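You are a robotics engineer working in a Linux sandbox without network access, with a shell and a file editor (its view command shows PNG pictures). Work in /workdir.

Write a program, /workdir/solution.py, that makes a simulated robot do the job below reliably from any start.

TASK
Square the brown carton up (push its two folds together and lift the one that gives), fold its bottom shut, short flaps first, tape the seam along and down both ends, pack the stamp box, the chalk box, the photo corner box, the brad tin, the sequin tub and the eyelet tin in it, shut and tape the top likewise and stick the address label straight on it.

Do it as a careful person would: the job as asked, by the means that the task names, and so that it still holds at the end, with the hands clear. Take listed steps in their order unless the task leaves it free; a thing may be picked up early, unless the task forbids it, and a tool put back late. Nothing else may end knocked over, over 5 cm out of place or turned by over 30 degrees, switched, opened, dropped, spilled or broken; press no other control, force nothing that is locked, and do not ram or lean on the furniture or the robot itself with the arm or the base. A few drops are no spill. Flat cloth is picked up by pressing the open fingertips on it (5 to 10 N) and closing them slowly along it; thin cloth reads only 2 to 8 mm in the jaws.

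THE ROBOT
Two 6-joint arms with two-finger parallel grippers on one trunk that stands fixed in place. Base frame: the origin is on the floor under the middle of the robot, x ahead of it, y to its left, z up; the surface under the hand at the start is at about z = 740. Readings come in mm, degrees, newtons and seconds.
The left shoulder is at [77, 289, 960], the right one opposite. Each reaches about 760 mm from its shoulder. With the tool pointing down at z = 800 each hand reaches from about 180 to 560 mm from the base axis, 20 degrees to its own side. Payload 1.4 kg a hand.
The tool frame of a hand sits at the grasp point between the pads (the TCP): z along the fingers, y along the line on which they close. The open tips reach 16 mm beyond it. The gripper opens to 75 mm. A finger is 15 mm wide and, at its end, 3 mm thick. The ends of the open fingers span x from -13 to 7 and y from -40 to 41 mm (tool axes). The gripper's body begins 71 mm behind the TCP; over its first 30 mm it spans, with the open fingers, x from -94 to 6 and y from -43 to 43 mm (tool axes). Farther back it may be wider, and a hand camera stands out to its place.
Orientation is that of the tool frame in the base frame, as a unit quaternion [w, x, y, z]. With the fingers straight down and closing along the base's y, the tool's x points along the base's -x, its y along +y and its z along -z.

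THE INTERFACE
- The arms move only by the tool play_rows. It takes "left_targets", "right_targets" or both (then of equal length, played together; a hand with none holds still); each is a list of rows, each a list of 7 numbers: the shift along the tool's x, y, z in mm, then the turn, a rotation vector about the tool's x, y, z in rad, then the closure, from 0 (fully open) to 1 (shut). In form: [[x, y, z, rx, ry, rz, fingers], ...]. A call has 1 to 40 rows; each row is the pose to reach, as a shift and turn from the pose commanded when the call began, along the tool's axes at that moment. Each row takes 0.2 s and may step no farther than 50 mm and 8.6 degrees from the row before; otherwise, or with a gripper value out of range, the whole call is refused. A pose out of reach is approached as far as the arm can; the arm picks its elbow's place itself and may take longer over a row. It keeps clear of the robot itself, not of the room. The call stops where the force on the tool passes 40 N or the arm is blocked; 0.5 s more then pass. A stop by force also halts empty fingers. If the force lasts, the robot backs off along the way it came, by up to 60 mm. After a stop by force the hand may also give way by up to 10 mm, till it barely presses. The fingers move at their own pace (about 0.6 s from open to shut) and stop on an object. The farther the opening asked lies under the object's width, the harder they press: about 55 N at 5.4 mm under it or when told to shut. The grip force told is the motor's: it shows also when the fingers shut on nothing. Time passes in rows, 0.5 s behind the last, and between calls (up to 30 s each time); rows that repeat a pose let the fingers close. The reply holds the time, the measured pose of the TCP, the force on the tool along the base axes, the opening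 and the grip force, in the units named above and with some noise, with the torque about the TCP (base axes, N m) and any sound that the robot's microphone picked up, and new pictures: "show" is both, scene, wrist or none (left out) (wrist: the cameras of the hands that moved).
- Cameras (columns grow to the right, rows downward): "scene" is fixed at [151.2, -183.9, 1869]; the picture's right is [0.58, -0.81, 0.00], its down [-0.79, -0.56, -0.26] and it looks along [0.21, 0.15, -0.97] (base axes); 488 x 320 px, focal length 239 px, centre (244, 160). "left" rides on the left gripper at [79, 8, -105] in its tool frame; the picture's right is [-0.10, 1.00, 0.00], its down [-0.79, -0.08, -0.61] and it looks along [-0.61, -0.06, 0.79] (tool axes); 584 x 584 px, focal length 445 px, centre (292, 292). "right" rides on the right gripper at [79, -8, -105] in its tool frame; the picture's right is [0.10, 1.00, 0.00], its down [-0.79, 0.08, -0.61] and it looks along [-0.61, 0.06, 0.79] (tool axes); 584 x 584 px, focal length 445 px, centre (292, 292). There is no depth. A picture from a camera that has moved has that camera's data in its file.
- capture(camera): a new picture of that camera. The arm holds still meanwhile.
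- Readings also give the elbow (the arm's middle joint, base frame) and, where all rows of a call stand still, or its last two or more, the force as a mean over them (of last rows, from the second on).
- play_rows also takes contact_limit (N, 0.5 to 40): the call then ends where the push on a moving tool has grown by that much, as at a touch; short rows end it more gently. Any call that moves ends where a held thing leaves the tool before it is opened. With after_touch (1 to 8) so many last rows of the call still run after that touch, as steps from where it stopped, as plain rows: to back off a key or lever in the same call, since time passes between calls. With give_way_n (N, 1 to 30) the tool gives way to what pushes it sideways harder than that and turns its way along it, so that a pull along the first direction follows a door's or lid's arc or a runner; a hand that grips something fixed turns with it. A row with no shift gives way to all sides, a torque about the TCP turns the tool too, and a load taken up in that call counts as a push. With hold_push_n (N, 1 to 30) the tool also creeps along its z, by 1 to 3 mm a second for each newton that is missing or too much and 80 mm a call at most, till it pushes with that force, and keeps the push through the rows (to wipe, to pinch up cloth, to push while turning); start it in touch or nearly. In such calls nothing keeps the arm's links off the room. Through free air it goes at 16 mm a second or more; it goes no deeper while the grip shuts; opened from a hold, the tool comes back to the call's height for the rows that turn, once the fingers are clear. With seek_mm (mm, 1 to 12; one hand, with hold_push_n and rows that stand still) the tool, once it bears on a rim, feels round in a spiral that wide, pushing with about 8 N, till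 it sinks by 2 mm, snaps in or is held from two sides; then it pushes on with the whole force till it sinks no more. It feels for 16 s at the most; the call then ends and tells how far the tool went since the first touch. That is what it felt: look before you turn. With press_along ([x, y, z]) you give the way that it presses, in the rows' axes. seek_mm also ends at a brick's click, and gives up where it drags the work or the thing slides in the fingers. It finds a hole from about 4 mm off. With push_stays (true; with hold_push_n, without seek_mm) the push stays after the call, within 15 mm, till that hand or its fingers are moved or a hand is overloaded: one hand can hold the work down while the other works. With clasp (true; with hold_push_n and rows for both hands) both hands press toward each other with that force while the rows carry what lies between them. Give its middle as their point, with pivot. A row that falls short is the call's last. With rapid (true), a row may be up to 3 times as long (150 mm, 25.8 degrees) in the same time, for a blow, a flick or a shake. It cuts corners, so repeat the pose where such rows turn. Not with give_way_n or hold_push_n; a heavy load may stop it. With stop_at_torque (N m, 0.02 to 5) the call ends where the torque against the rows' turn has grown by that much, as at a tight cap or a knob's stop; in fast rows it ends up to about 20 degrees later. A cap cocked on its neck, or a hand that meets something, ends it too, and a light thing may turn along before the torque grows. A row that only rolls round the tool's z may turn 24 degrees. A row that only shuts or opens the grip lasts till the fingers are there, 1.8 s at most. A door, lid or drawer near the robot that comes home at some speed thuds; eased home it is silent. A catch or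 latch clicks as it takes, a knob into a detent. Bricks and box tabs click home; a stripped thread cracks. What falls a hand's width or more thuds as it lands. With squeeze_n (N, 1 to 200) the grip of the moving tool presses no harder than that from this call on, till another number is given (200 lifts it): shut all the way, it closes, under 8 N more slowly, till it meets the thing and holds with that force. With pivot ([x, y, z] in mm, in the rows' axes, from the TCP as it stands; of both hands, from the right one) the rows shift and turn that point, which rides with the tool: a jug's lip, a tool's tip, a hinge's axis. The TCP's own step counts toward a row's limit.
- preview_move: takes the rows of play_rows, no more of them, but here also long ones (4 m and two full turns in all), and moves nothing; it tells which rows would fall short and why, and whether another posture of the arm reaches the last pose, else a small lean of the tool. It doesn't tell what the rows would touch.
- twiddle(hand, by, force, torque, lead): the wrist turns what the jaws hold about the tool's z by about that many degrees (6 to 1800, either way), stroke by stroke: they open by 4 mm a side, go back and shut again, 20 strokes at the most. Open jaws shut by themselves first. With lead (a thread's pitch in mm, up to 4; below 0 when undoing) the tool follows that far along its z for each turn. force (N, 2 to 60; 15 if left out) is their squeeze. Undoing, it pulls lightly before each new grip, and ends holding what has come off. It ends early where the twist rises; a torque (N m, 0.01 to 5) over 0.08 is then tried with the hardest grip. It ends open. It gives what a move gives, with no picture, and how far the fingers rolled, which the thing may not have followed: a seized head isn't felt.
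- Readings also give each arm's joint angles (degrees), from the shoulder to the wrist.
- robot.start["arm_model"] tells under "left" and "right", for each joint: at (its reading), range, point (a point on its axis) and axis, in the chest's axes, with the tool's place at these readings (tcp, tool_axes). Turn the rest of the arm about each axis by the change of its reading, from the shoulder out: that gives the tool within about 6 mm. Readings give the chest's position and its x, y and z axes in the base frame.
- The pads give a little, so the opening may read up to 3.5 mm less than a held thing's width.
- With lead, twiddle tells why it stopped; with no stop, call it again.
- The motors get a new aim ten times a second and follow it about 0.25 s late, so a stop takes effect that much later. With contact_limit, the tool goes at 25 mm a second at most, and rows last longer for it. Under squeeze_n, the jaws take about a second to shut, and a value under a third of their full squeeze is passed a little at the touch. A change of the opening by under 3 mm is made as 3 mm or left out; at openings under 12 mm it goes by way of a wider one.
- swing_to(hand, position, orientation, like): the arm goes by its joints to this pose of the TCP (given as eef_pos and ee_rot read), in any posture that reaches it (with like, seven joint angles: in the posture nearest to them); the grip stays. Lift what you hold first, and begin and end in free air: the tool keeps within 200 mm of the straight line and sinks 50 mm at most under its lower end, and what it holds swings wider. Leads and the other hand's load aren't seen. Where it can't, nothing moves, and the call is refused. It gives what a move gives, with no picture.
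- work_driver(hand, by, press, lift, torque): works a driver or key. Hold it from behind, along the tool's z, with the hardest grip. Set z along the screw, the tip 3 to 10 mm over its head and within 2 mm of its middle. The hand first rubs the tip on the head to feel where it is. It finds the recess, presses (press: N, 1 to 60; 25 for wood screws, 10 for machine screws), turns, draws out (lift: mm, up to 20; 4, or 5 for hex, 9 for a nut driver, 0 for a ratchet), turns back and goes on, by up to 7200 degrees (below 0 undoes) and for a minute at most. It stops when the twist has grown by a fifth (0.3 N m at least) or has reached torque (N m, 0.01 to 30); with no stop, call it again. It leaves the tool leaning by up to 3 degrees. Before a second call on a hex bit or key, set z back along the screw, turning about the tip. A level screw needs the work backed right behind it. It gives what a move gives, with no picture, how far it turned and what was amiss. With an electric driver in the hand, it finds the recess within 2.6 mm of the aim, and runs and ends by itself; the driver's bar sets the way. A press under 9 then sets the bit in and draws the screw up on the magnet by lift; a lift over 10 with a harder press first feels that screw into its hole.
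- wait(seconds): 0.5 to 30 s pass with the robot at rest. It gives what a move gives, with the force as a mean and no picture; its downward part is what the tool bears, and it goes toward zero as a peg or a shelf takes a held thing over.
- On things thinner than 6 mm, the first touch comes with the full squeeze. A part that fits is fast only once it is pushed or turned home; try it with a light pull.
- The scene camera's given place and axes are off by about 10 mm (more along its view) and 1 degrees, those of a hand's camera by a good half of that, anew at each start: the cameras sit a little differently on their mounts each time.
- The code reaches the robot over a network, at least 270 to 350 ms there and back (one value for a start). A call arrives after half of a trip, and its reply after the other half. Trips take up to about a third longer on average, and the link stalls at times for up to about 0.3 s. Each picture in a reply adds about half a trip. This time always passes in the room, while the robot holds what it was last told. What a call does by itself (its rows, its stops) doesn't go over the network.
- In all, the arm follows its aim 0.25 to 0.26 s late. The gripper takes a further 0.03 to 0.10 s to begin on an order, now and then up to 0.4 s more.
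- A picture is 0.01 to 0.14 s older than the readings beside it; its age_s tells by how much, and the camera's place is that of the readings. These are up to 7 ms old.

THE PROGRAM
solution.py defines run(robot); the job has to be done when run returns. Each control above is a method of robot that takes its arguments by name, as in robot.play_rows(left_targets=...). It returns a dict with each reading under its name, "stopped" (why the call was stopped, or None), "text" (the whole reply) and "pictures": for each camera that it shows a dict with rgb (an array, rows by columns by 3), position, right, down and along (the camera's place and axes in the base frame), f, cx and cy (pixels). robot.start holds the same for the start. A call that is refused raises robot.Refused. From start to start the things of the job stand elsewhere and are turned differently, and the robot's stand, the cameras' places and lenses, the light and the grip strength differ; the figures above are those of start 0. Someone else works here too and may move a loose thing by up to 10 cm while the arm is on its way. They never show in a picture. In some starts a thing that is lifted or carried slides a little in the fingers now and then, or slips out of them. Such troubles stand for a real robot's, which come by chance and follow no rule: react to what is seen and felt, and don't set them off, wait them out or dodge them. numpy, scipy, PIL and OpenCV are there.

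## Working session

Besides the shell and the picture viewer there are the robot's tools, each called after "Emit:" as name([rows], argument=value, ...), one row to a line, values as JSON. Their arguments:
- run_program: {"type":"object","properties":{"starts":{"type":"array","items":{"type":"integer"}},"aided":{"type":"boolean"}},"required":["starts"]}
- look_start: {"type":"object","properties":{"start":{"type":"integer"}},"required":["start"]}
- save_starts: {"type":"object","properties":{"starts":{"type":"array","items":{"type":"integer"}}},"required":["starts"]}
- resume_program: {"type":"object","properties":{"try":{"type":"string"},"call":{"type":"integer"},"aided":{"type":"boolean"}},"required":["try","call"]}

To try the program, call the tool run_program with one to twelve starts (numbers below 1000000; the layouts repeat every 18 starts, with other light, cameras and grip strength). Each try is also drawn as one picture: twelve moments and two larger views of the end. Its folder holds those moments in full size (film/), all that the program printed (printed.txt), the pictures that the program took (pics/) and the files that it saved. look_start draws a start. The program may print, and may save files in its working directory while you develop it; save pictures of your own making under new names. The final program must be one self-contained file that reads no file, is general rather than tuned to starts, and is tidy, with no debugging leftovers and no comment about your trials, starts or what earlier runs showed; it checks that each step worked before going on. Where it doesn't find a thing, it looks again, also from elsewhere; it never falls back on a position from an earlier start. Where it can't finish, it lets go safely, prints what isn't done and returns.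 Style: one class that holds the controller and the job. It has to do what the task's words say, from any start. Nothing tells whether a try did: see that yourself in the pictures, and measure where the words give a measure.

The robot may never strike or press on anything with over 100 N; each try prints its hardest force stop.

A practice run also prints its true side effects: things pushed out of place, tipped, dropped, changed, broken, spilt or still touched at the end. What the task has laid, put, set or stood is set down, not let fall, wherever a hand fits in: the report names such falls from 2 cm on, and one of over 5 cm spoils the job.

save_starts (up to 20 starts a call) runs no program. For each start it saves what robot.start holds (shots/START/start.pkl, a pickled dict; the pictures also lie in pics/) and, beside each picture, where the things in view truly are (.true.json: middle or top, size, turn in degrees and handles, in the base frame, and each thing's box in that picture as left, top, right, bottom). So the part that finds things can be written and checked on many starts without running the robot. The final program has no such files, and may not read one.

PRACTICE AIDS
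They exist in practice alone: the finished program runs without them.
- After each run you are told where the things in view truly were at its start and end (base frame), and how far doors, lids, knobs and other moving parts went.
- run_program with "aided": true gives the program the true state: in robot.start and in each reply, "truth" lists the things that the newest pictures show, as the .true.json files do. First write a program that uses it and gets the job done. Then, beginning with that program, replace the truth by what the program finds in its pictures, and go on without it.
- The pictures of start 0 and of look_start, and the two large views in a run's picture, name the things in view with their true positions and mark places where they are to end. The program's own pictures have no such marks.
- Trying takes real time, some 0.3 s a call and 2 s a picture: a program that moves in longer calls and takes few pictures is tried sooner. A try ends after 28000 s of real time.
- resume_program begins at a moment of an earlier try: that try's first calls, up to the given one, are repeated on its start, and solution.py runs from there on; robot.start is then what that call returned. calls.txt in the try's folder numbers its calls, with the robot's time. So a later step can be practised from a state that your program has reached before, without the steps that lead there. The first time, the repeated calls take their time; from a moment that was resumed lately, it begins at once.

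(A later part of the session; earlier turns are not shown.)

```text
truly, at the start (base frame, mm): stamp box middle [375.0, -326.0, 755.0], turned 76.0 degrees; brown carton inside top [342.0, 30.0, 825.0], turned -101.0 degrees; chalk box middle [336.0, -433.0, 751.0], turned -77.0 degrees; photo corner box middle [589.0, 1.0, 758.0], turned -76.0 degrees; brad tin middle [458.0, -380.0, 752.0], turned -150.0 degrees; sequin tub middle [598.0, -255.0, 760.0], turned 132.0 degrees; eyelet tin middle [671.0, 257.0, 755.0], turned 134.0 degrees; address label middle [618.0, -450.0, 815.0], turned -94.0 degrees; red tape gun middle [421.0, 232.0, 769.0], turned 1.0 degrees; brown carton left bottom flap middle [306.0, 68.0, 750.0], turned to 0.0 degrees (shut 90.0, open 0.0); brown carton right wall middle [349.0, -165.0, 746.0], turned to 2.0 degrees (shut 90.0, open 0.0); brown carton left wall middle [391.0, 51.0, 750.0], turned to 2.0 degrees (shut 90.0, open 0.0); brown carton front bottom flap middle [296.0, 39.0, 743.0], turned to 0.0 degrees (shut 90.0, open 0.0); brown carton back bottom flap middle [265.0, -118.0, 753.0], turned to 0.0 degrees (shut 90.0, open 0.0); brown carton right top flap middle [435.0, -182.0, 746.0], turned to -0.0 degrees (shut 90.0, open 0.0); brown carton back wall middle [355.0, -135.0, 753.0], turned to 178.0 degrees (shut 90.0, open 0.0)
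truly, at the end (base frame, mm): stamp box middle [375.0, -326.0, 755.0], turned 76.0 degrees; brown carton inside top [342.0, 30.0, 825.0], turned -101.0 degrees; chalk box middle [336.0, -433.0, 751.0], turned -77.0 degrees; photo corner box middle [578.0, -15.0, 904.0], turned -74.0 degrees; brad tin middle [458.0, -380.0, 752.0], turned -150.0 degrees; sequin tub middle [598.0, -255.0, 760.0], turned 132.0 degrees; eyelet tin middle [671.0, 257.0, 755.0], turned 134.0 degrees; address label middle [618.0, -450.0, 815.0], turned -94.0 degrees; brown carton left top flap middle [477.0, 34.0, 750.0], turned to 0.0 degrees (shut 90.0, open 0.0); brown carton front top flap middle [475.0, 4.0, 743.0], turned to 0.0 degrees (shut 90.0, open 0.0); carton leaflet middle [779.0, -125.0, 873.0], turned -99.0 degrees; brown carton back bottom flap middle [265.0, -118.0, 753.0], turned to 0.0 degrees (shut 90.0, open 0.0); brown carton back top flap middle [444.0, -153.0, 753.0], turned to 0.0 degrees (shut 90.0, open 0.0); brown carton left wall middle [391.0, 51.0, 750.0], turned to 2.0 degrees (shut 90.0, open 0.0); brown carton back wall middle [355.0, -135.0, 753.0], turned to 178.0 degrees (shut 90.0, open 0.0); brown carton front bottom flap middle [296.0, 39.0, 743.0], turned to 0.0 degrees (shut 90.0, open 0.0)
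truly, parts that move: brown carton left bottom flap turns from 90 (shut) to 0 (open) degrees: 0 at the start, 0 to 0 on the way, 0 at the end; brown carton right wall turns from 90 (shut) to 0 (open) degrees: 2 at the start, 2 to 2 on the way, 2 at the end; brown carton left wall turns from 90 (shut) to 0 (open) degrees: 2 at the start, 2 to 2 on the way, 2 at the end; brown carton front bottom flap turns from 90 (shut) to 0 (open) degrees: 0 at the start, 0 to 0 on the way, 0 at the end; brown carton back bottom flap turns from 90 (shut) to 0 (open) degrees: 0 at the start, 0 to 0 on the way, 0 at the end; brown carton right top flap turns from 90 (shut) to 0 (open) degrees: -0 at the start, -0 to -0 on the way, -0 at the end; brown carton back wall turns from 90 (shut) to 0 (open) degrees: 178 at the start, 178 to 178 on the way, 178 at the end; brown carton back top flap turns from 90 (shut) to 0 (open) degrees: 0 at the start, 0 to 0 on the way, 0 at the end
In clear_away, the photo corner box is not between the fingers.
In clear_away, there is no free place for the photo corner box.
In clear_away, there is no free place for the photo corner box.
In clear_away, there is no free place for the photo corner box.
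In clear_away, there is no free place for the photo corner box.
FAILED 4 moving the photo corner box aside
time 244.2
In tidy_up, there is no free place for the photo corner box.
In tidy_up, there is no free place for the photo corner box.
In tidy_up, there is no free place for the photo corner box.
In tidy_up, there is no free place for the photo corner box.
In tidy_up, there is no free place for the photo corner box.

start 9: the program ran to its end; ended at 1882 s after 688 calls; force stops 0; side effects: none; picture: runs/123_start9/film.png
truly, at the start (base frame, mm): brown carton middle [346.0, 58.0, 743.0], turned -52.0 degrees; stamp box middle [277.0, -289.0, 755.0], turned -93.0 degrees; brown carton inside top [310.0, 31.0, 825.0], turned -52.0 degrees; chalk box middle [353.0, -326.0, 751.0], turned -87.0 degrees; photo corner box middle [440.0, -252.0, 758.0], turned 46.0 degrees; brad tin middle [441.0, -333.0, 752.0], turned 94.0 degrees; sequin tub middle [425.0, -429.0, 759.0], turned 6.0 degrees; eyelet tin middle [541.0, 438.0, 755.0], turned 102.0 degrees; address label middle [553.0, -318.0, 815.0], turned -107.0 degrees; brown carton left bottom flap middle [258.0, 28.0, 750.0], turned to 0.0 degrees (shut 90.0, open 0.0); brown carton front bottom flap middle [274.0, 2.0, 743.0], turned to 0.0 degrees (shut 90.0, open 0.0); brown carton left wall middle [327.0, 82.0, 750.0], turned to 2.0 degrees (shut 90.0, open 0.0); brown carton left top flap middle [396.0, 136.0, 750.0], turned to 0.0 degrees (shut 90.0, open 0.0); brown carton back bottom flap middle [373.0, -124.0, 753.0], turned to 0.0 degrees (shut 90.0, open 0.0); brown carton front top flap middle [417.0, 115.0, 743.0], turned to 0.0 degrees (shut 90.0, open 0.0); brown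 carton back wall middle [444.0, -67.0, 753.0], turned to 178.0 degrees (shut 90.0, open 0.0)
truly, at the end (base frame, mm): address label middle [439.0, 51.0, 846.0], turned -54.0 degrees; red tape gun middle [403.0, 293.0, 769.0], turned -6.0 degrees; brown carton front top flap middle [391.0, 119.0, 845.0], turned to 90.0 degrees (shut 90.0, open 0.0); brown carton left top flap middle [359.0, 43.0, 841.0], turned to 90.0 degrees (shut 90.0, open 0.0); brown carton back top flap middle [441.0, 53.0, 844.0], turned to 90.3 degrees (shut 90.0, open 0.0); brown carton left wall middle [326.0, 19.0, 794.0], turned to 89.7 degrees (shut 90.0, open 0.0); label feeder middle [577.0, -326.0, 777.0], turned -107.0 degrees; brown carton back wall middle [465.0, 20.0, 794.0], turned to 90.3 degrees (shut 90.0, open 0.0)
truly, parts that move: brown carton left bottom flap turns from 90 (shut) to 0 (open) degrees: 0 at the start, 0 to 156 on the way, 89.7 at the end; brown carton front bottom flap turns from 90 (shut) to 0 (open) degrees: 0 at the start, -1.4 to 90.4 on the way, 90 at the end; brown carton left wall turns from 90 (shut) to 0 (open) degrees: 2 at the start, 2 to 135 on the way, 89.7 at the end; brown carton left top flap turns from 90 (shut) to 0 (open) degrees: 0 at the start, -0.2 to 139 on the way, 90 at the end; brown carton back bottom flap turns from 90 (shut) to 0 (open) degrees: 0 at the start, -1.5 to 90.3 on the way, 90 at the end; brown carton front top flap turns from 90 (shut) to 0 (open) degrees: 0 at the start, -0.6 to 90.3 on the way, 90 at the end; brown carton back wall turns from 90 (shut) to 0 (open) degrees: 178 at the start, 45 to 178 on the way, 90.3 at the end; brown carton back top flap turns from 90 (shut) to 0 (open) degrees: 0 at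 the start, -0.7 to 90.3 on the way, 90.3 at the end
time 1882.0

start 10: the program ran to its end; ended at 2068 s after 747 calls; force stops 0; side effects: none; picture: runs/123_start10/film.png
truly, at the start (base frame, mm): brown carton middle [425.0, 120.0, 743.0], turned -90.0 degrees; stamp box middle [292.0, -210.0, 756.0], turned -115.0 degrees; brown carton inside top [380.0, 120.0, 825.0], turned -90.0 degrees; chalk box middle [455.0, -221.0, 752.0], turned 52.0 degrees; photo corner box middle [447.0, -447.0, 757.0], turned -46.0 degrees; brad tin middle [598.0, -246.0, 752.0], turned -57.0 degrees; sequin tub middle [318.0, -399.0, 759.0], turned -71.0 degrees; eyelet tin middle [584.0, 459.0, 755.0], turned -74.0 degrees; address label middle [545.0, -358.0, 815.0], turned -90.0 degrees; brown carton left bottom flap middle [338.0, 150.0, 750.0], turned to 0.0 degrees (shut 90.0, open 0.0); brown carton front bottom flap middle [334.0, 120.0, 743.0], turned to 0.0 degrees (shut 90.0, open 0.0); brown carton left wall middle [425.0, 150.0, 750.0], turned to 2.0 degrees (shut 90.0, open 0.0); brown carton back bottom flap middle [334.0, -40.0, 753.0], turned to 0.0 degrees (shut 90.0, open 0.0); brown carton back wall middle [425.0, -40.0, 753.0], turned to 178.0 degrees (shut 90.0, open 0.0); brown carton left top flap middle [512.0, 150.0, 750.0], turned to 0.0 degrees (shut 90.0, open 0.0); brown carton front top flap middle [516.0, 120.0, 743.0], turned to 0.0 degrees (shut 90.0, open 0.0)
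truly, at the end (base frame, mm): brown carton middle [391.0, 106.0, 794.0], turned 30.0 degrees; address label middle [450.0, 1.0, 846.0], turned -60.0 degrees; red tape gun middle [448.0, 322.0, 769.0], turned 0.0 degrees; brown carton front top flap middle [412.0, 71.0, 844.0], turned to 90.1 degrees (shut 90.0, open 0.0); label feeder middle [571.0, -358.0, 777.0], turned -90.0 degrees; brown carton left wall middle [335.0, -20.0, 794.0], turned to 89.7 degrees (shut 90.0, open 0.0); brown carton back top flap middle [453.0, 0.0, 844.0], turned to 90.3 degrees (shut 90.0, open 0.0); brown carton back wall middle [473.0, -35.0, 794.0], turned to 90.3 degrees (shut 90.0, open 0.0)
truly, parts that move: brown carton left bottom flap turns from 90 (shut) to 0 (open) degrees: 0 at the start, 0 to 150.9 on the way, 89.7 at the end; brown carton front bottom flap turns from 90 (shut) to 0 (open) degrees: 0 at the start, -1.5 to 90.4 on the way, 90 at the end; brown carton left wall turns from 90 (shut) to 0 (open) degrees: 2 at the start, 2 to 135 on the way, 89.7 at the end; brown carton back bottom flap turns from 90 (shut) to 0 (open) degrees: 0 at the start, -1.3 to 90.3 on the way, 90 at the end; brown carton back wall turns from 90 (shut) to 0 (open) degrees: 178 at the start, 45 to 178 on the way, 90.3 at the end; brown carton left top flap turns from 90 (shut) to 0 (open) degrees: 0 at the start, -0.2 to 139 on the way, 90 at the end; brown carton front top flap turns from 90 (shut) to 0 (open) degrees: 0 at the start, -0.5 to 90.3 on the way, 90.1 at the end; brown carton back top flap turns from 90 (shut) to 0 (open) degrees: 0 at the start, 0 to 90.3 on the way, 90.3 at the end
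In tape_seam, a move was stopped (a pose was out of reach).
time 2068.2

start 11: the program ran to its end; ended at 1778 s after 653 calls; force stops 0; side effects: none; picture: runs/123_start11/film.png
truly, at the start (base frame, mm): brown carton middle [446.0, 47.0, 743.0], turned -90.0 degrees; stamp box middle [255.0, -267.0, 756.0], turned -34.0 degrees; brown carton inside top [401.0, 47.0, 825.0], turned -90.0 degrees; chalk box middle [400.0, -475.0, 751.0], turned -94.0 degrees; photo corner box middle [284.0, -368.0, 757.0], turned -89.0 degrees; brad tin middle [267.0, -501.0, 752.0], turned 26.0 degrees; sequin tub middle [385.0, -295.0, 759.0], turned -32.0 degrees; eyelet tin middle [542.0, 408.0, 755.0], turned 28.0 degrees; address label middle [486.0, -343.0, 815.0], turned -85.0 degrees; brown carton front bottom flap middle [354.0, 47.0, 743.0], turned to 0.0 degrees (shut 90.0, open 0.0); brown carton left bottom flap middle [358.0, 77.0, 750.0], turned to 0.0 degrees (shut 90.0, open 0.0); brown carton back bottom flap middle [355.0, -113.0, 753.0], turned to 0.0 degrees (shut 90.0, open 0.0); brown carton left wall middle [445.0, 77.0, 750.0], turned to 2.0 degrees (shut 90.0, open 0.0); brown carton right bottom flap middle [359.0, -143.0, 746.0], turned to -0.0 degrees (shut 90.0, open 0.0); brown carton back wall middle [446.0, -113.0, 753.0], turned to 178.0 degrees (shut 90.0, open 0.0); brown carton right wall middle [446.0, -143.0, 746.0], turned to 2.0 degrees (shut 90.0, open 0.0)
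truly, at the end (base frame, mm): brown carton middle [379.0, 139.0, 794.0], turned 34.0 degrees; address label middle [446.0, 38.0, 846.0], turned -57.0 degrees; red tape gun middle [399.0, 271.0, 769.0], turned -1.0 degrees; brown carton front top flap middle [402.0, 105.0, 844.0], turned to 90.1 degrees (shut 90.0, open 0.0); label feeder middle [512.0, -341.0, 777.0], turned -85.0 degrees; brown carton right top flap middle [484.0, 110.0, 841.0], turned to 90.0 degrees (shut 90.0, open 0.0); brown carton right wall middle [518.0, 132.0, 794.0], turned to 89.7 degrees (shut 90.0, open 0.0); brown carton back top flap middle [447.0, 36.0, 844.0], turned to 90.3 degrees (shut 90.0, open 0.0)
truly, parts that move: brown carton front bottom flap turns from 90 (shut) to 0 (open) degrees: 0 at the start, -2.4 to 90.3 on the way, 90 at the end; brown carton left bottom flap turns from 90 (shut) to 0 (open) degrees: 0 at the start, -0.4 to 149.3 on the way, 89.7 at the end; brown carton back bottom flap turns from 90 (shut) to 0 (open) degrees: 0 at the start, -1.4 to 90.3 on the way, 90 at the end; brown carton left wall turns from 90 (shut) to 0 (open) degrees: 2 at the start, 2 to 135 on the way, 89.7 at the end; brown carton right bottom flap turns from 90 (shut) to 0 (open) degrees: -0 at the start, -0 to 148.8 on the way, 89.7 at the end; brown carton back wall turns from 90 (shut) to 0 (open) degrees: 178 at the start, 45 to 178 on the way, 90.3 at the end; brown carton right wall turns from 90 (shut) to 0 (open) degrees: 2 at the start, 2 to 135 on the way, 89.7 at the end; brown carton left top flap turns from 90 (shut) to 0 (open) degrees: 0 at the start, -0.6 to 139 on the way, 90 at the end
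time 1778.2

start 12: the program ran to its end; ended at 2231 s after 825 calls; force stops 0; side effects: none; picture: runs/123_start12/film.png
truly, at the start (base frame, mm): brown carton middle [531.0, 85.0, 743.0], turned -117.0 degrees; stamp box middle [353.0, -275.0, 755.0], turned 127.0 degrees; brown carton inside top [491.0, 105.0, 825.0], turned -117.0 degrees; chalk box middle [351.0, -366.0, 751.0], turned -7.0 degrees; photo corner box middle [447.0, -244.0, 757.0], turned -142.0 degrees; brad tin middle [480.0, -356.0, 752.0], turned -13.0 degrees; sequin tub middle [553.0, -240.0, 759.0], turned 161.0 degrees; eyelet tin middle [670.0, 567.0, 755.0], turned 40.0 degrees; address label middle [653.0, -304.0, 815.0], turned -78.0 degrees; brown carton back bottom flap middle [378.0, -17.0, 753.0], turned to 0.0 degrees (shut 90.0, open 0.0); brown carton right bottom flap middle [368.0, -46.0, 746.0], turned to -0.0 degrees (shut 90.0, open 0.0); brown carton front bottom flap middle [450.0, 126.0, 743.0], turned to 0.0 degrees (shut 90.0, open 0.0); brown carton left bottom flap middle [467.0, 151.0, 750.0], turned to 0.0 degrees (shut 90.0, open 0.0); brown carton right wall middle [446.0, -85.0, 746.0], turned to 2.0 degrees (shut 90.0, open 0.0); brown carton back wall middle [460.0, -58.0, 753.0], turned to 178.0 degrees (shut 90.0, open 0.0); brown carton left wall middle [545.0, 112.0, 750.0], turned to 2.0 degrees (shut 90.0, open 0.0)
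truly, at the end (base frame, mm): brown carton middle [470.0, -43.0, 794.0], turned -155.0 degrees; address label middle [449.0, -9.0, 846.0], turned -65.0 degrees; brown carton back wall middle [400.0, 106.0, 794.0], turned to 90.2 degrees (shut 90.0, open 0.0); brown carton back top flap middle [417.0, 69.0, 845.0], turned to 89.9 degrees (shut 90.0, open 0.0); red tape gun middle [527.0, 397.0, 769.0], turned -8.0 degrees; brown carton right wall middle [333.0, -16.0, 794.0], turned to 89.8 degrees (shut 90.0, open 0.0); brown carton left top flap middle [499.0, 62.0, 841.0], turned to 90.0 degrees (shut 90.0, open 0.0); brown carton front top flap middle [452.0, -6.0, 844.0], turned to 90.3 degrees (shut 90.0, open 0.0); brown carton left wall middle [536.0, 79.0, 794.0], turned to 89.8 degrees (shut 90.0, open 0.0)
truly, parts that move: brown carton back bottom flap turns from 90 (shut) to 0 (open) degrees: 0 at the start, -4.6 to 90.3 on the way, 90 at the end; brown carton right bottom flap turns from 90 (shut) to 0 (open) degrees: -0 at the start, -0 to 147.3 on the way, 89.7 at the end; brown carton front bottom flap turns from 90 (shut) to 0 (open) degrees: 0 at the start, -5.3 to 90.4 on the way, 90 at the end; brown carton left bottom flap turns from 90 (shut) to 0 (open) degrees: 0 at the start, 0 to 155.2 on the way, 89.7 at the end; brown carton right wall turns from 90 (shut) to 0 (open) degrees: 2 at the start, 2 to 135 on the way, 89.8 at the end; brown carton back wall turns from 90 (shut) to 0 (open) degrees: 178 at the start, 45 to 178 on the way, 90.2 at the end; brown carton left wall turns from 90 (shut) to 0 (open) degrees: 2 at the start, 2 to 135 on the way, 89.8 at the end; brown carton left top flap turns from 90 (shut) to 0 (open) degrees: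 0 at the start, -0.3 to 139 on the way, 90 at the end
In tape_seam, the tape does not run out along the seam.
In pack, the chalk box is caught on its way down.
In pack, a move was stopped (a pose was out of reach).
In pack, a move was stopped (a pose was out of reach).
In tape_seam, the left hand finds no way to [ 265.  -55. 1012.].
time 2231.0

start 13: the program ran to its end; ended at 2412 s after 929 calls; force stops 1, the hardest at 40 N; side effects: none; picture: runs/123_start13/film.png
truly, at the start (base frame, mm): brown carton middle [425.0, 170.0, 743.0], turned -90.0 degrees; stamp box middle [331.0, -165.0, 756.0], turned -69.0 degrees; brown carton inside top [380.0, 170.0, 825.0], turned -90.0 degrees; chalk box middle [490.0, -179.0, 751.0], turned -44.0 degrees; photo corner box middle [358.0, -383.0, 757.0], turned -137.0 degrees; brad tin middle [370.0, -288.0, 752.0], turned 91.0 degrees; sequin tub middle [595.0, -206.0, 759.0], turned 71.0 degrees; eyelet tin middle [623.0, 488.0, 755.0], turned -158.0 degrees; address label middle [545.0, -308.0, 815.0], turned -90.0 degrees; brown carton left bottom flap middle [337.0, 200.0, 750.0], turned to 0.0 degrees (shut 90.0, open 0.0); brown carton front bottom flap middle [334.0, 170.0, 743.0], turned to 0.0 degrees (shut 90.0, open 0.0); brown carton left wall middle [425.0, 200.0, 750.0], turned to 2.0 degrees (shut 90.0, open 0.0); brown carton left top flap middle [512.0, 200.0, 750.0], turned to 0.0 degrees (shut 90.0, open 0.0); brown carton back bottom flap middle [334.0, 10.0, 753.0], turned to 0.0 degrees (shut 90.0, open 0.0); brown carton front top flap middle [516.0, 170.0, 743.0], turned to 0.0 degrees (shut 90.0, open 0.0); brown carton back wall middle [425.0, 10.0, 753.0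], turned to 178.0 degrees (shut 90.0, open 0.0)
truly, at the end (base frame, mm): brown carton middle [472.0, -31.0, 794.0], turned -153.0 degrees; address label middle [420.0, -351.0, 740.0], turned 114.0 degrees; red tape gun middle [451.0, 372.0, 769.0], turned 0.0 degrees; brown carton back wall middle [396.0, 114.0, 794.0], turned to 90.3 degrees (shut 90.0, open 0.0); brown carton back top flap middle [415.0, 78.0, 844.0], turned to 90.1 degrees (shut 90.0, open 0.0); label feeder middle [569.0, -308.0, 777.0], turned -90.0 degrees; brown carton back bottom flap middle [415.0, 78.0, 743.0], turned to 90.0 degrees (shut 90.0, open 0.0); brown carton right wall middle [335.0, -10.0, 794.0], turned to 89.7 degrees (shut 90.0, open 0.0); brown carton front top flap middle [454.0, 5.0, 844.0], turned to 90.2 degrees (shut 90.0, open 0.0); brown carton left wall middle [534.0, 93.0, 794.0], turned to 89.7 degrees (shut 90.0, open 0.0)
truly, parts that move: brown carton left bottom flap turns from 90 (shut) to 0 (open) degrees: 0 at the start, -0.1 to 148 on the way, 89.7 at the end; brown carton front bottom flap turns from 90 (shut) to 0 (open) degrees: 0 at the start, -1.5 to 90.3 on the way, 90 at the end; brown carton left wall turns from 90 (shut) to 0 (open) degrees: 2 at the start, 2 to 135 on the way, 89.7 at the end; brown carton left top flap turns from 90 (shut) to 0 (open) degrees: 0 at the start, -0.9 to 139 on the way, 89.9 at the end; brown carton back bottom flap turns from 90 (shut) to 0 (open) degrees: 0 at the start, -1 to 90.3 on the way, 90 at the end; brown carton front top flap turns from 90 (shut) to 0 (open) degrees: 0 at the start, -0.1 to 90.3 on the way, 90.2 at the end; brown carton back wall turns from 90 (shut) to 0 (open) degrees: 178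 at the start, 45 to 178 on the way, 90.3 at the end; brown carton right bottom flap turns from 90 (shut) to 0 (open) degrees: -0 at the start, -0 to 150.1 on the way, 89.7 at the end
In tape_seam, the left hand cannot reach [281. 405. 956.].
In pack, the sequin tub is caught on its way down.
In pack, the sequin tub is caught on its way down.
In pack, the sequin tub is caught on its way down.
In stick_label, a move was stopped (stopped in row 1 (right hand): the force on the tool passed its limit at 40 N (the readings are from after the stop); the commanded pose is now the measured one).
In stick_label, the feeder is not found.
In stick_label, a move was stopped (stopped in row 6 (right hand): the held thing left the tool; the commanded pose is now the measured one).
In stick_label, the feeder is not found.
In stick_label, the feeder is not found.
FAILED 25 sticking the label on
time 2378.2

start 14: the program ran to its end; ended at 2004 s after 757 calls; force stops 0; side effects: none; picture: runs/123_start14/film.png
truly, at the start (base frame, mm): brown carton middle [490.0, 121.0, 743.0], turned -101.0 degrees; stamp box middle [444.0, -289.0, 755.0], turned -103.0 degrees; brown carton inside top [446.0, 130.0, 825.0], turned -101.0 degrees; chalk box middle [474.0, -189.0, 752.0], turned -35.0 degrees; photo corner box middle [580.0, -195.0, 758.0], turned -158.0 degrees; sequin tub middle [525.0, -338.0, 759.0], turned 179.0 degrees; eyelet tin middle [693.0, 461.0, 755.0], turned 10.0 degrees; address label middle [610.0, -375.0, 815.0], turned -91.0 degrees; brown carton left bottom flap middle [410.0, 167.0, 750.0], turned to 0.0 degrees (shut 90.0, open 0.0); brown carton front bottom flap middle [400.0, 139.0, 743.0], turned to 0.0 degrees (shut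 90.0, open 0.0); brown carton back bottom flap middle [370.0, -18.0, 753.0], turned to 0.0 degrees (shut 90.0, open 0.0); brown carton left wall middle [496.0, 151.0, 750.0], turned to 2.0 degrees (shut 90.0, open 0.0); brown carton right bottom flap middle [368.0, -49.0, 746.0], turned to -0.0 degrees (shut 90.0, open 0.0); brown carton back wall middle [460.0, -36.0, 753.0], turned to 178.0 degrees (shut 90.0, open 0.0); brown carton right wall middle [454.0, -65.0, 746.0], turned to 2.0 degrees (shut 90.0, open 0.0); brown carton left top flap middle [582.0, 134.0, 750.0], turned to 0.0 degrees (shut 90.0, open 0.0)
truly, at the end (base frame, mm): brown carton middle [484.0, -53.0, 794.0], turned -153.0 degrees; brown carton back wall middle [409.0, 92.0, 794.0], turned to 90.3 degrees (shut 90.0, open 0.0); brown carton back top flap middle [428.0, 56.0, 844.0], turned to 90.1 degrees (shut 90.0, open 0.0); red tape gun middle [535.0, 328.0, 769.0], turned -2.0 degrees; brown carton right wall middle [347.0, -32.0, 794.0], turned to 89.7 degrees (shut 90.0, open 0.0); brown carton front top flap middle [466.0, -17.0, 844.0], turned to 90.2 degrees (shut 90.0, open 0.0); label feeder middle [636.0, -376.0, 777.0], turned -91.0 degrees
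truly, parts that move: brown carton left bottom flap turns from 90 (shut) to 0 (open) degrees: 0 at the start, 0 to 153.2 on the way, 89.7 at the end; brown carton front bottom flap turns from 90 (shut) to 0 (open) degrees: 0 at the start, -4.9 to 90.3 on the way, 90 at the end; brown carton back bottom flap turns from 90 (shut) to 0 (open) degrees: 0 at the start, -4.2 to 90.3 on the way, 90 at the end; brown carton left wall turns from 90 (shut) to 0 (open) degrees: 2 at the start, 2 to 135 on the way, 89.7 at the end; brown carton right bottom flap turns from 90 (shut) to 0 (open) degrees: -0 at the start, -0.3 to 143.1 on the way, 89.7 at the end; brown carton back wall turns from 90 (shut) to 0 (open) degrees: 178 at the start, 45 to 178 on the way, 90.3 at the end; brown carton right wall turns from 90 (shut) to 0 (open) degrees: 2 at the start, 2 to 135 on the way, 89.7 at the end; brown carton left top flap turns from 90 (shut) to 0 (open) degrees: 0 at the start, -0.6 to 139 on the way, 90 at the end
In clear_away, the photo corner box is not between the fingers.
In clear_away, the fingers do not get round the photo corner box.
time 2003.3

start 15: the program ran to its end; ended at 1898 s after 700 calls; force stops 0; side effects: none; picture: runs/123_start15/film.png
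truly, at the start (base frame, mm): brown carton middle [472.0, 37.0, 743.0], turned -79.0 degrees; stamp box middle [415.0, -396.0, 755.0], turned -94.0 degrees; brown carton inside top [429.0, 29.0, 825.0], turned -79.0 degrees; chalk box middle [637.0, -282.0, 751.0], turned 91.0 degrees; photo corner box middle [495.0, -282.0, 757.0], turned -118.0 degrees; brad tin middle [481.0, -530.0, 752.0], turned -146.0 degrees; sequin tub middle [560.0, -465.0, 759.0], turned -102.0 degrees; eyelet tin middle [629.0, 436.0, 755.0], turned -117.0 degrees; address label middle [685.0, -430.0, 815.0], turned -74.0 degrees; brown carton left bottom flap middle [381.0, 51.0, 750.0], turned to 0.0 degrees (shut 90.0, open 0.0); brown carton front bottom flap middle [383.0, 20.0, 743.0], turned to 0.0 degrees (shut 90.0, open 0.0); brown carton right bottom flap middle [422.0, -166.0, 746.0], turned to -0.0 degrees (shut 90.0, open 0.0); brown carton back bottom flap middle [412.0, -137.0, 753.0], turned to 0.0 degrees (shut 90.0, open 0.0); brown carton left wall middle [467.0, 67.0, 750.0], turned to 2.0 degrees (shut 90.0, open 0.0); brown carton back wall middle [502.0, -120.0, 753.0], turned to 178.0 degrees (shut 90.0, open 0.0); brown carton left top flap middle [553.0, 83.0, 750.0], turned to 0.0 degrees (shut 90.0, open 0.0)
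truly, at the end (base frame, mm): brown carton middle [483.0, -63.0, 794.0], turned -154.0 degrees; address label middle [460.0, -24.0, 846.0], turned -63.0 degrees; brown carton back wall middle [410.0, 84.0, 794.0], turned to 90.3 degrees (shut 90.0, open 0.0); brown carton back top flap middle [428.0, 47.0, 845.0], turned to 90.0 degrees (shut 90.0, open 0.0); brown carton right wall middle [346.0, -39.0, 794.0], turned to 89.7 degrees (shut 90.0, open 0.0); brown carton front top flap middle [465.0, -26.0, 844.0], turned to 90.2 degrees (shut 90.0, open 0.0); red tape gun middle [599.0, 305.0, 769.0], turned -4.0 degrees; brown carton left wall middle [547.0, 60.0, 794.0], turned to 89.7 degrees (shut 90.0, open 0.0)
truly, parts that move: brown carton left bottom flap turns from 90 (shut) to 0 (open) degrees: 0 at the start, 0 to 154.3 on the way, 89.7 at the end; brown carton front bottom flap turns from 90 (shut) to 0 (open) degrees: 0 at the start, -5.7 to 90.3 on the way, 90 at the end; brown carton right bottom flap turns from 90 (shut) to 0 (open) degrees: -0 at the start, -0 to 146.1 on the way, 89.7 at the end; brown carton back bottom flap turns from 90 (shut) to 0 (open) degrees: 0 at the start, -3.5 to 90.3 on the way, 90 at the end; brown carton left wall turns from 90 (shut) to 0 (open) degrees: 2 at the start, 2 to 135 on the way, 89.7 at the end; brown carton back wall turns from 90 (shut) to 0 (open) degrees: 178 at the start, 45 to 178 on the way, 90.3 at the end; brown carton left top flap turns from 90 (shut) to 0 (open) degrees: 0 at the start, -0.5 to 139 on the way, 90 at the end; brown carton front top flap turns from 90 (shut) to 0 (open) degrees: 0 at the start, 0 to 90.3 on the way, 90.2 at the end
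In stand_up, the carton is not as it should be.
time 1897.7
```

```bash
cd /workdir; wc -l src/*.py; ls dev; ls runs | tail -15
```

```text
   308 src/a_geometry.py
    77 src/b_sight.py
   147 src/c_things.py
   286 src/d_motion.py
   219 src/e_look.py
   110 src/f_find.py
   249 src/g_handle.py
   156 src/h_carton.py
   163 src/i_flaps.py
   199 src/j_tape.py
    50 src/k_pack.py
    89 src/l_label.py
    78 src/y_job.py
     4 src/z_run.py
  2135 total
ag.py
ag2.py
ag3.py
allT.pkl
an1.py
an10.py
an11.py
an2.py
an3.py
an4.py
an5.py
an6.py
an7.py
an8.py
an9.py
ba1.py
ba10.pkl
ba2.py
ba28.pkl
ba3.py
ba46.pkl
bl.py
bl2.py
bot0.py
cache
dev2.py
devlog.py
e1.py
e10.py
e11.py
e12.py
e13.py
e14.py
e15.py
e16.py
e17.py
e18.py
e19.py
e2.py
e20.py
e21.py
e22.py
e23.py
e24.py
e25.py
e26.py
e27.py
e28.py
e29.py
e3.py
e30.py
e31.py
e32.py
e33.py
e34.py
e35.py
e36.py
e37.py
e38.py
e39.py
e4.py
e40.py
e41.py
e5.py
e6.py
e7.py
e8.py
e9.py
film.py
g1.py
g2.py
g3.py
g4.py
g5.py
g6.py
g7.py
g8.py
gs.py
hm.py
k1.py
k2.py
k3.py
k4.py
k5.py
k6.py
kin.py
lagrows.pkl
lg.py
lib.py
lib0.py
lib2.py
mask_left.npy
mask_right.npy
mk.sh
mk2.sh
oo.py
ov.py
p0_head.py
p0b_space.py
p0c_sight.py
p0d_things.py
p1_motion.py
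pv.pkl
pv.py
rect.py
sc.py
sc2.py
sc3.py
sc4.py
sub.py
t1.py
t2.py
t3.py
t4.py
t5.py
t6.py
t7.py
t8.py
t9.py
t_find.py
tile.py
tl.py
true10.pkl
true28.pkl
true46.pkl
u1.py
u2.py
u3.py
u4.py
u5.py
u6.py
v0.py
v1.py
v2.py
v3.py
v4.py
v5.py
v6.py
v7.py
v8.py
w0.py
w1.py
w2.py
x0.py
x1.py
x2.py
119_start3
120_start5
121_start9
122_start1
123_start1
123_start10
123_start11
123_start12
123_start13
123_start14
123_start15
123_start2
123_start3
123_start5
123_start9
```

```bash
cd /workdir; cat src/y_job.py src/z_run.py src/g_handle.py
```

```text
    # ----------------------------------------------------------------- the job

    def back_off(self, hand):
        """Opens a hand's fingers a little unless they carry something, and draws it back where there is most room."""
        self.adopt(hand, self.command[hand])
        if not self.held[hand].name and self.width(hand) > 2:
            self.grip(hand, min(self.aim[hand].grip, opening(self.width(hand) + 20)), squeeze_n=200)
        p, R, grip, _ = self.aim[hand]
        room, back = self.room(hand, grip), -R[:, 2]
        ways = (Z, back, back + Z, back * [1, 1, 0] + 1e-6, SIDE[hand] * Y, SIDE[hand] * Y + Z)
        shifts = [(0, 0 * Z)] + [(0, 50 * unit(way)) for way in ways]
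        shift = roomiest(shifts, lambda shift: (room(p + part * shift, R) + 20 * (1 - part) for part in (1, 0.5)))[0]
        self.go(hand, Aim(p + shift), speed=60)

    def let_go(self):
        """Takes all pushes off and backs both hands off; a hand that the other one hems in tries again after it."""
        for hand in HANDS:
            held = self.held[hand]
            if held.name and self.width(hand) < held.width - 8:
                self.held[hand] = NOTHING
            if not self.held[hand].name:
                self.contact[hand] = FINGERTIP
        with suppress(Trouble):
            self.move({hand: [Aim(push=NO_PUSH)] for hand in HANDS})
        hemmed = set(HANDS)
        for hand in 2 * HANDS:
            with suppress(Trouble):
                if hand in hemmed:
                    self.back_off(hand)
                    hemmed.remove(hand)

    def attempt(self, step, *args):
        """Does a step, and tells whether it worked; after a trouble it lets go, looks at the carton again and tries anew."""
        for tries in range(5):
            try:
                for hand in HANDS:
                    self.affirm(hand)
                if tries and self.doubts is not None:
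                    self.inspect(self.box, *self.doubts)
                self.doubts = None if self.box is None or step in (self.stick_label, self.tidy_up) else []
                step(*args)
                return True
            except (Trouble, ValueError) as trouble:
                print(f"In {step.__name__}, {trouble}.")
                self.let_go()
        return False

    def tidy_up(self):
        """Puts down what the hands still hold, lays the tape gun back and draws both hands back."""
        for name in filter(self.carrier, ITEMS):
            self.set_aside(name)
        if self.carrier("gun"):
            self.lay_gun(self.parking_place())
        if self.gun_home is not None and np.linalg.norm(gun_place(self.blocks["gun"]) - self.gun_home) > 30:
            self.return_gun()
        for hand in HANDS:
            self.rest(hand)

    def steps(self):
        """The job's steps in their order, each with what it is called and its arguments."""
        closing = lambda end: [(f"folding the {end}'s short flaps", self.fold_short_flaps), (f"folding the {end}'s long flaps", self.fold_long_flaps),
                               (f"taping the {end}", self.tape_seam)]
        return [("finding the things", self.find_things), ("moving the tape gun aside", self.park_gun),
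                *[(f"moving the {name} aside", self.clear_away, name) for name in ITEMS],
                ("squaring the carton up", self.square_up), ("standing it bottom up", self.stand_up), *closing("bottom"),
                ("turning it upright", self.turn_upright), ("turning it for packing", self.turn_for_packing),
                *[(f"packing the {name}", self.pack, name) for name in ITEMS], ("looking into the carton", self.check_packing), *closing("top"),
                ("sticking the label on", self.stick_label)]

    def work(self):
        undone = []
        for title, *step in self.steps():
            if undone or not self.attempt(*step):
                undone.append(title)
        if not self.attempt(self.tidy_up):
            undone.append("tidying up")
        print(f"Not done: {', '.join(undone)}." if undone else "The carton is packed, taped and labelled.")


def run(robot):
    Job(robot).work()

    # ------------------------------------------------------- taking and putting

    def hold(self, hand, name, origin, axes, balls, weight, centre):
        """Notes what a hand holds, from the thing's own frame in the tool frame and its balls and weight in that frame."""
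        self.held[hand] = Held(name, self.width(hand), origin, axes, moved(balls, origin, axes), weight, origin + axes @ centre)
        self.blocks.pop(name, None)

    def carrier(self, name):
        return next((hand for hand in HANDS if self.held[hand].name == name), None)

    def approach(self, name, plan, grip):
        """Brings open fingers round a thing. The plan gives the hand and its pose; it is made anew where the thing is seen to have moved."""
        if name not in self.blocks:
            self.search(name)
        for _ in range(4):
            (hand, p, R), before = plan(), self.blocks[name]
            self.rest(OTHER[hand])
            self.travel(hand, p + 70 * Z, R, grip)
            if not self.find(name, [self.snap(hand)]):
                self.search(name)
            now = self.blocks[name]
            shift, twist = (now.centre - before.centre) * [1, 1, 0], wrap(yaw_of(now) - yaw_of(before), 180)
            if np.linalg.norm(shift) < 8 and abs(twist) < 6 and np.linalg.norm(self.aim[hand].p - p - 70 * Z) < 1:
                p, R = before.centre + shift + turn(Z, twist) @ (p - before.centre), turn(Z, twist) @ R
                for up in (45, 25, 0):
                    self.go(hand, Aim(p + up * Z, R), speed=55, rest=3, exact=True)
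                if np.linalg.norm(self.miss(hand)) > 9:
                    raise Trouble(f"the fingers do not get round the {name}")
                return hand
        raise Trouble(f"the {name} does not stay in its place")

    def seize(self, hand, name, width, force):
        self.grip(hand, 1.0, squeeze_n=force)
        if not -7 < self.width(hand) - width < 4:
            raise Trouble(f"the {name} is not between the fingers")

    def release(self, hand, grip):
        self.held[hand] = self.held[hand]._replace(weight=0.0)
        self.grip(hand, grip, squeeze_n=200)
        self.held[hand], self.contact[hand] = NOTHING, FINGERTIP

    # The items.

    @staticmethod
    def item_grasp(name, centre, yaw, tilt):
        item, R = ITEMS[name], down(yaw, tilt)
        pads = centre + (item.size[2] / 2 - 12) * Z + (8 * np.tan(np.radians(tilt)) - item.behind) * heading(yaw)
        return pads - 12 * R[:, 2], R

    def grasp_rooms(self, hand, name):
        """A function of an item's middle and the tool's yaw and tilt that yields the room on the way down to it."""
        grip = opening(ITEMS[name].size[1] + 24)
        room, over_table = self.room(hand, grip, (name, "table"), True), self.room(hand, grip, (name,), True)

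        def rooms(*grasp):
            p, R = self.item_grasp(name, *grasp)
            yield over_table(p, R) + 10
            yield from (room(p + up * Z, R) for up in (0, 70, 35))
        return rooms

    def plan_grasp(self, name, block):
        """The hand, yaw and tilt for taking an item, as near as can be to the tilt that packs it level; and their room."""
        rooms = {hand: self.grasp_rooms(hand, name) for hand in HANDS}
        yaws = range(-180, 180, 10) if is_round(name) else (yaw_of(block), yaw_of(block) + 180)
        options = [(0.25 * abs(tilt - ITEMS[name].tilt) + 6 * (SIDE[hand] * (block.centre[1] - 100) < 0), (hand, yaw, tilt))
                   for hand in HANDS for yaw in yaws for tilt in range(-12, 61, 3)]
        return roomiest(options, lambda grasp: rooms[grasp[0]](block.centre, *grasp[1:]), 14)

    def table_room(self, name, block, spaces=(), slack=0.0):
        """How clear a thing that lay like that would be of the others, of some spaces and, with some slack, of the table's edge."""
        rim, others = footprint_balls(block), [block for key, block in self.blocks.items() if not key.startswith((name, "table"))]
        return min(gap_to_blocks(rim, stacked([*others, *spaces])), rim[:, 0].min() - self.mat[0] + EDGE_BEFORE_MAT + slack)

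    def shift_item(self, name):
        """Drags an item under two fingertips to a place where the fingers can get round it."""
        block, grip = self.blocks[name], opening(14)
        rooms = {hand: self.room(hand, grip, (name,), True) for hand in HANDS}
        shifted = lambda shift: block._replace(centre=block.centre + shift)

        def aim(yaw, tilt, shift, push=NO_PUSH):
            return Aim(tip_at(block.centre + block.half[2] * Z + shift, down(yaw, tilt)), down(yaw, tilt), grip, push)

        def plan_press(shift):
            options = [(0.1 * abs(tilt), (hand, yaw, tilt)) for hand in HANDS for yaw in range(-120, 121, 20) for tilt in range(-20, 46, 5)]
            return roomiest(options, lambda way: (rooms[way[0]](*aim(*way[1:], at)) for at in (0, shift, 45 * Z, shift + 45 * Z)), 14)

        def shift_rooms(shift):
            yield from (self.table_room(name, shifted(part * shift)) + 12 * (1 - part) for part in (1, 0.7, 0.4))
            yield self.plan_grasp(name, shifted(shift))[1]
            yield plan_press(shift)[1]
        options = [(0.04 * length, length * heading(way)) for length in (45, 70, 100, 130) for way in range(0, 360, 20)]
        shift, room = roomiest(options, shift_rooms, 14)
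        if room < 1:
            raise Trouble(f"the {name} is out of reach")
        hand, *lean = plan_press(shift)[0]
        self.rest(OTHER[hand])
        self.travel(hand, *aim(*lean, 45 * Z)[:3])
        self.go(hand, aim(*lean, 4 * Z), aim(*lean, 0, -3 * Z), speed=60, exact=True)
        self.go(hand, *[aim(*lean, part * shift, unit(shift) - 3 * Z) for part in (0.2, 1)], speed=40, rest=2)
        self.go(hand, aim(*lean, shift), aim(*lean, shift + 45 * Z), speed=80)
        self.blocks[name] = shifted(shift)
        self.search(name)

    def reach_for(self, name):
        """The hand, yaw and tilt for taking an item, which is first dragged clear where it must be or where two grasps have failed."""
        if name not in self.blocks:
            self.search(name)
        for _ in range(3):
            grasp, room = self.plan_grasp(name, self.blocks[name])
            if room > 3 and self.grasps < 3:
                return grasp
            self.grasps = 0
            self.shift_item(name)
        raise Trouble(f"the {name} is out of reach")

    def take_item(self, name):
        """Lifts an item, and gives the hand and its tilt."""
        def plan():
            hand, *lean = self.reach_for(name)
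            return hand, *self.item_grasp(name, self.blocks[name].centre, *lean)
        hand, width = self.carrier(name), ITEMS[name].size[1]
        if not hand:
            self.grasps += 1
            hand = self.approach(name, plan, opening(width + 24))
            self.seize(hand, name, width, 25)
            self.grasps = 0
            p, R = self.pose(hand)
            axes = R.T @ frame(Z, cross(R[:, 1], Z))
            self.hold(hand, name, (self.blocks[name].centre - p) @ R * [1, 0, 1], axes, item_balls(name), 0.6, np.zeros(3))
            self.go(hand, Aim(self.aim[hand].p + 70 * Z), speed=100)
        return hand, np.degrees(np.arcsin(self.held[hand].axes[2, 0]))

    def set_item_down(self, hand, place, yaw, tilt):
        """Lowers the held item, as level as the room allows, to a place on the table or on the carton's floor."""
        held = self.held[hand]
        size = ITEMS[held.name].size
        grip = opening(size[1] + 8)
        room = self.room(hand, grip, ("table",))

        def lowest(x):
            R = down(yaw + x[0], x[1], x[2])
            height = abs(x[3]) + 6 - ((held.balls[:, :3] - held.origin) @ R[2]).min()
            return place + vec(x[4], x[5], height) - R @ held.origin, R, height - size[2] / 2

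        def merit(x):
            p, R, fall = lowest(x)
            return min(room(p, R), 7) - 0.2 * fall - 0.4 * max(0, fall - 16) - 0.3 * np.hypot(*x[4:]) - (0.02 if is_round(held.name) else 0.15) * abs(x[0])
        best = best_climb(merit, [(0, tilt, side, 8, 0, 0) for side in (0, -22, 22)], (6, 6, 8, 5, 4, 4), self.random, 18)[0]
        way, last = [lowest(best)[:2]], np.r_[lowest(best)[0][:2], best[:3]]
        while way[-1][0][2] < place[2] + (70 if place[2] < MAT_TOP + 1 else 225):
            pose = lambda x: (vec(*x[:2], way[-1][0][2] + 25), down(yaw + x[2], *x[3:]))
            last = climb(lambda x: min(room(*pose(x)), 25) - 0.012 * ((x - last) ** 2).sum(), last, (4, 4, 3, 4, 4), self.random, 8)[0]
            way.append(pose(last))
        if min(room(*pose) for pose in way) < -1:
            raise Trouble(f"there is no room for the {held.name}")
        self.travel(hand, *way[-1], speed=150)
        for i in range(len(way) - 2, -1, -2):
            self.go(hand, *way[max(i - 1, 0):i + 1][::-1], speed=60, rest=3, exact=True)
            if np.linalg.norm(self.miss(hand)) > 14:
                raise Trouble(f"the {held.name} is caught on its way down")
        self.release(hand, grip)
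        self.blocks[held.name] = Block(place + vec(*best[4:], size[2] / 2), turn(Z, yaw + best[0]), size / 2)
        self.go(hand, *way[1:], speed=80)

    def set_aside(self, name):
        """Puts an item on a free place beside the working space, from which it can be taken with the tilt for packing."""
        hand, tilt = self.take_item(name)
        item, rooms, spaces = ITEMS[name], self.grasp_rooms(hand, name), self.working_space()

        def place_rooms(option):
            centre, yaw = option
            yield self.table_room(name, Block(centre, turn(Z, yaw), item.size / 2), spaces) / 2.5
            yield from rooms(centre, yaw, tilt)
            yield from rooms(centre, yaw, item.tilt)
        places = cuboid(range(220, 640, 20), SIDE[hand] * np.arange(230, 620, 20), (TABLE + item.size[2] / 2,))
        options = [(0.01 * abs(abs(centre[1]) - 330), (centre, yaw)) for centre in places for yaw in range(-120, 121, 30)]
        (centre, yaw), room = roomiest(options, place_rooms, 14)
        if room < 2:
            raise Trouble(f"there is no free place for the {name}")
        self.set_item_down(hand, vec(*centre[:2], TABLE), yaw, tilt)

    def working_space(self):
        """The strip of table on which the carton is worked; while it is flat, also its way there and the room for bracing it."""
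        space = [Block(vec(500, 55, TABLE), np.eye(3), vec(400, 245, 50))]
        if self.box.skew < 45:
            space.append(Block(vec(self.squaring_place()[0], 300, TABLE), np.eye(3), vec(110, 55, 50)))
            space += [Block(vec(x, y, TABLE), turn(Z, yaw), vec(200, 145, 50)) for x, y, yaw in np.linspace(self.box[:3], self.squaring_place(), 5)]
        return space

    def clear_away(self, name):
        if name not in self.blocks or gap_to_blocks(footprint_balls(self.blocks[name]), stacked(self.working_space())) < 0:
            self.set_aside(name)

    # The tape gun. For taping the hand holds it reversed, with the camera over the roll.

    @staticmethod
    def gun_grasp(place, reverse):
        R = turn(Z, place[2])
        return vec(*place[:2], GUN_HEIGHT) + R @ (vec(25, 0, -9) if reverse else vec(15, 0, -8)), R @ down(180 * reverse)

    def take_gun(self, reverse):
        if not self.carrier("gun"):
            self.approach("gun", lambda: ("left", *self.gun_grasp(gun_place(self.blocks["gun"]), reverse)), 0.2)
            self.seize("left", "gun", 20, 200)
            place, (p, R) = gun_place(self.blocks["gun"]), self.pose("left")
            self.hold_gun((vec(*place[:2], GUN_HEIGHT) - p) @ R * [1, 0, 1], down(180 * reverse).T)
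            self.go("left", Aim(self.aim["left"].p + 70 * Z), speed=100)

    def hold_gun(self, origin, axes):
        self.hold("left", "gun", origin, axes, GUN_BALLS, *GUN_WEIGHT)
        self.contact["left"] = origin + axes @ ROLLER

    def lay_gun(self, place):
        held = self.held["left"]
        R = turn(Z, place[2]) @ held.axes.T
        p = vec(*place[:2], GUN_HEIGHT) - R @ held.origin
        self.travel("left", p + 50 * Z, R, speed=150)
        self.go("left", Aim(p + 2 * Z), speed=60, exact=True)
        self.held["left"] = held._replace(weight=0.0)
        self.go("left", Aim(p - 2 * Z), speed=40)
        self.release("left", 0.2)
        self.blocks["gun"] = gun_block(*place)
        self.go("left", Aim(p + 70 * Z), speed=100)

    def parking_place(self):
        """A free place beside the working space where the left hand can take the gun either way round."""
        room = self.room("left", 0.2, ("gun", "table"), True)

        def rooms(place):
            yield from (room(p + up * Z, R) for p, R in (self.gun_grasp(place, way) for way in (True, False)) for up in (0, 70))
            yield self.table_room("gun", gun_block(*place), self.working_space()) / 2.5 + 6
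        places = cuboid(range(260, 500, 10), range(400, 560, 15), range(70, 131, 10))
        return roomiest([(0.02 * np.linalg.norm(place - [330, 450, 90]), place) for place in places], rooms, 25)[0]

    def park_gun(self):
        self.take_gun(False)
        self.lay_gun(self.parking_place())

    def return_gun(self):
        """Lays the gun where it was found, or as near to that as there is room."""
        self.take_gun(False)
        room = self.room("left", 0.2, ("table",), True)

        def rooms(place):
            yield from (room(p + up * Z, R) for p, R in [self.gun_grasp(place, False)] for up in (0, 70))
            yield self.table_room("gun", gun_block(*place), slack=30) + 8
        shifts = cuboid(range(-20, 21, 10), range(-20, 21, 10), (-5, 0, 5))
        self.lay_gun(roomiest([(0.2 * np.linalg.norm(shift * [1, 1, 3]), self.gun_home + shift) for shift in shifts], rooms, 15)[0])
```

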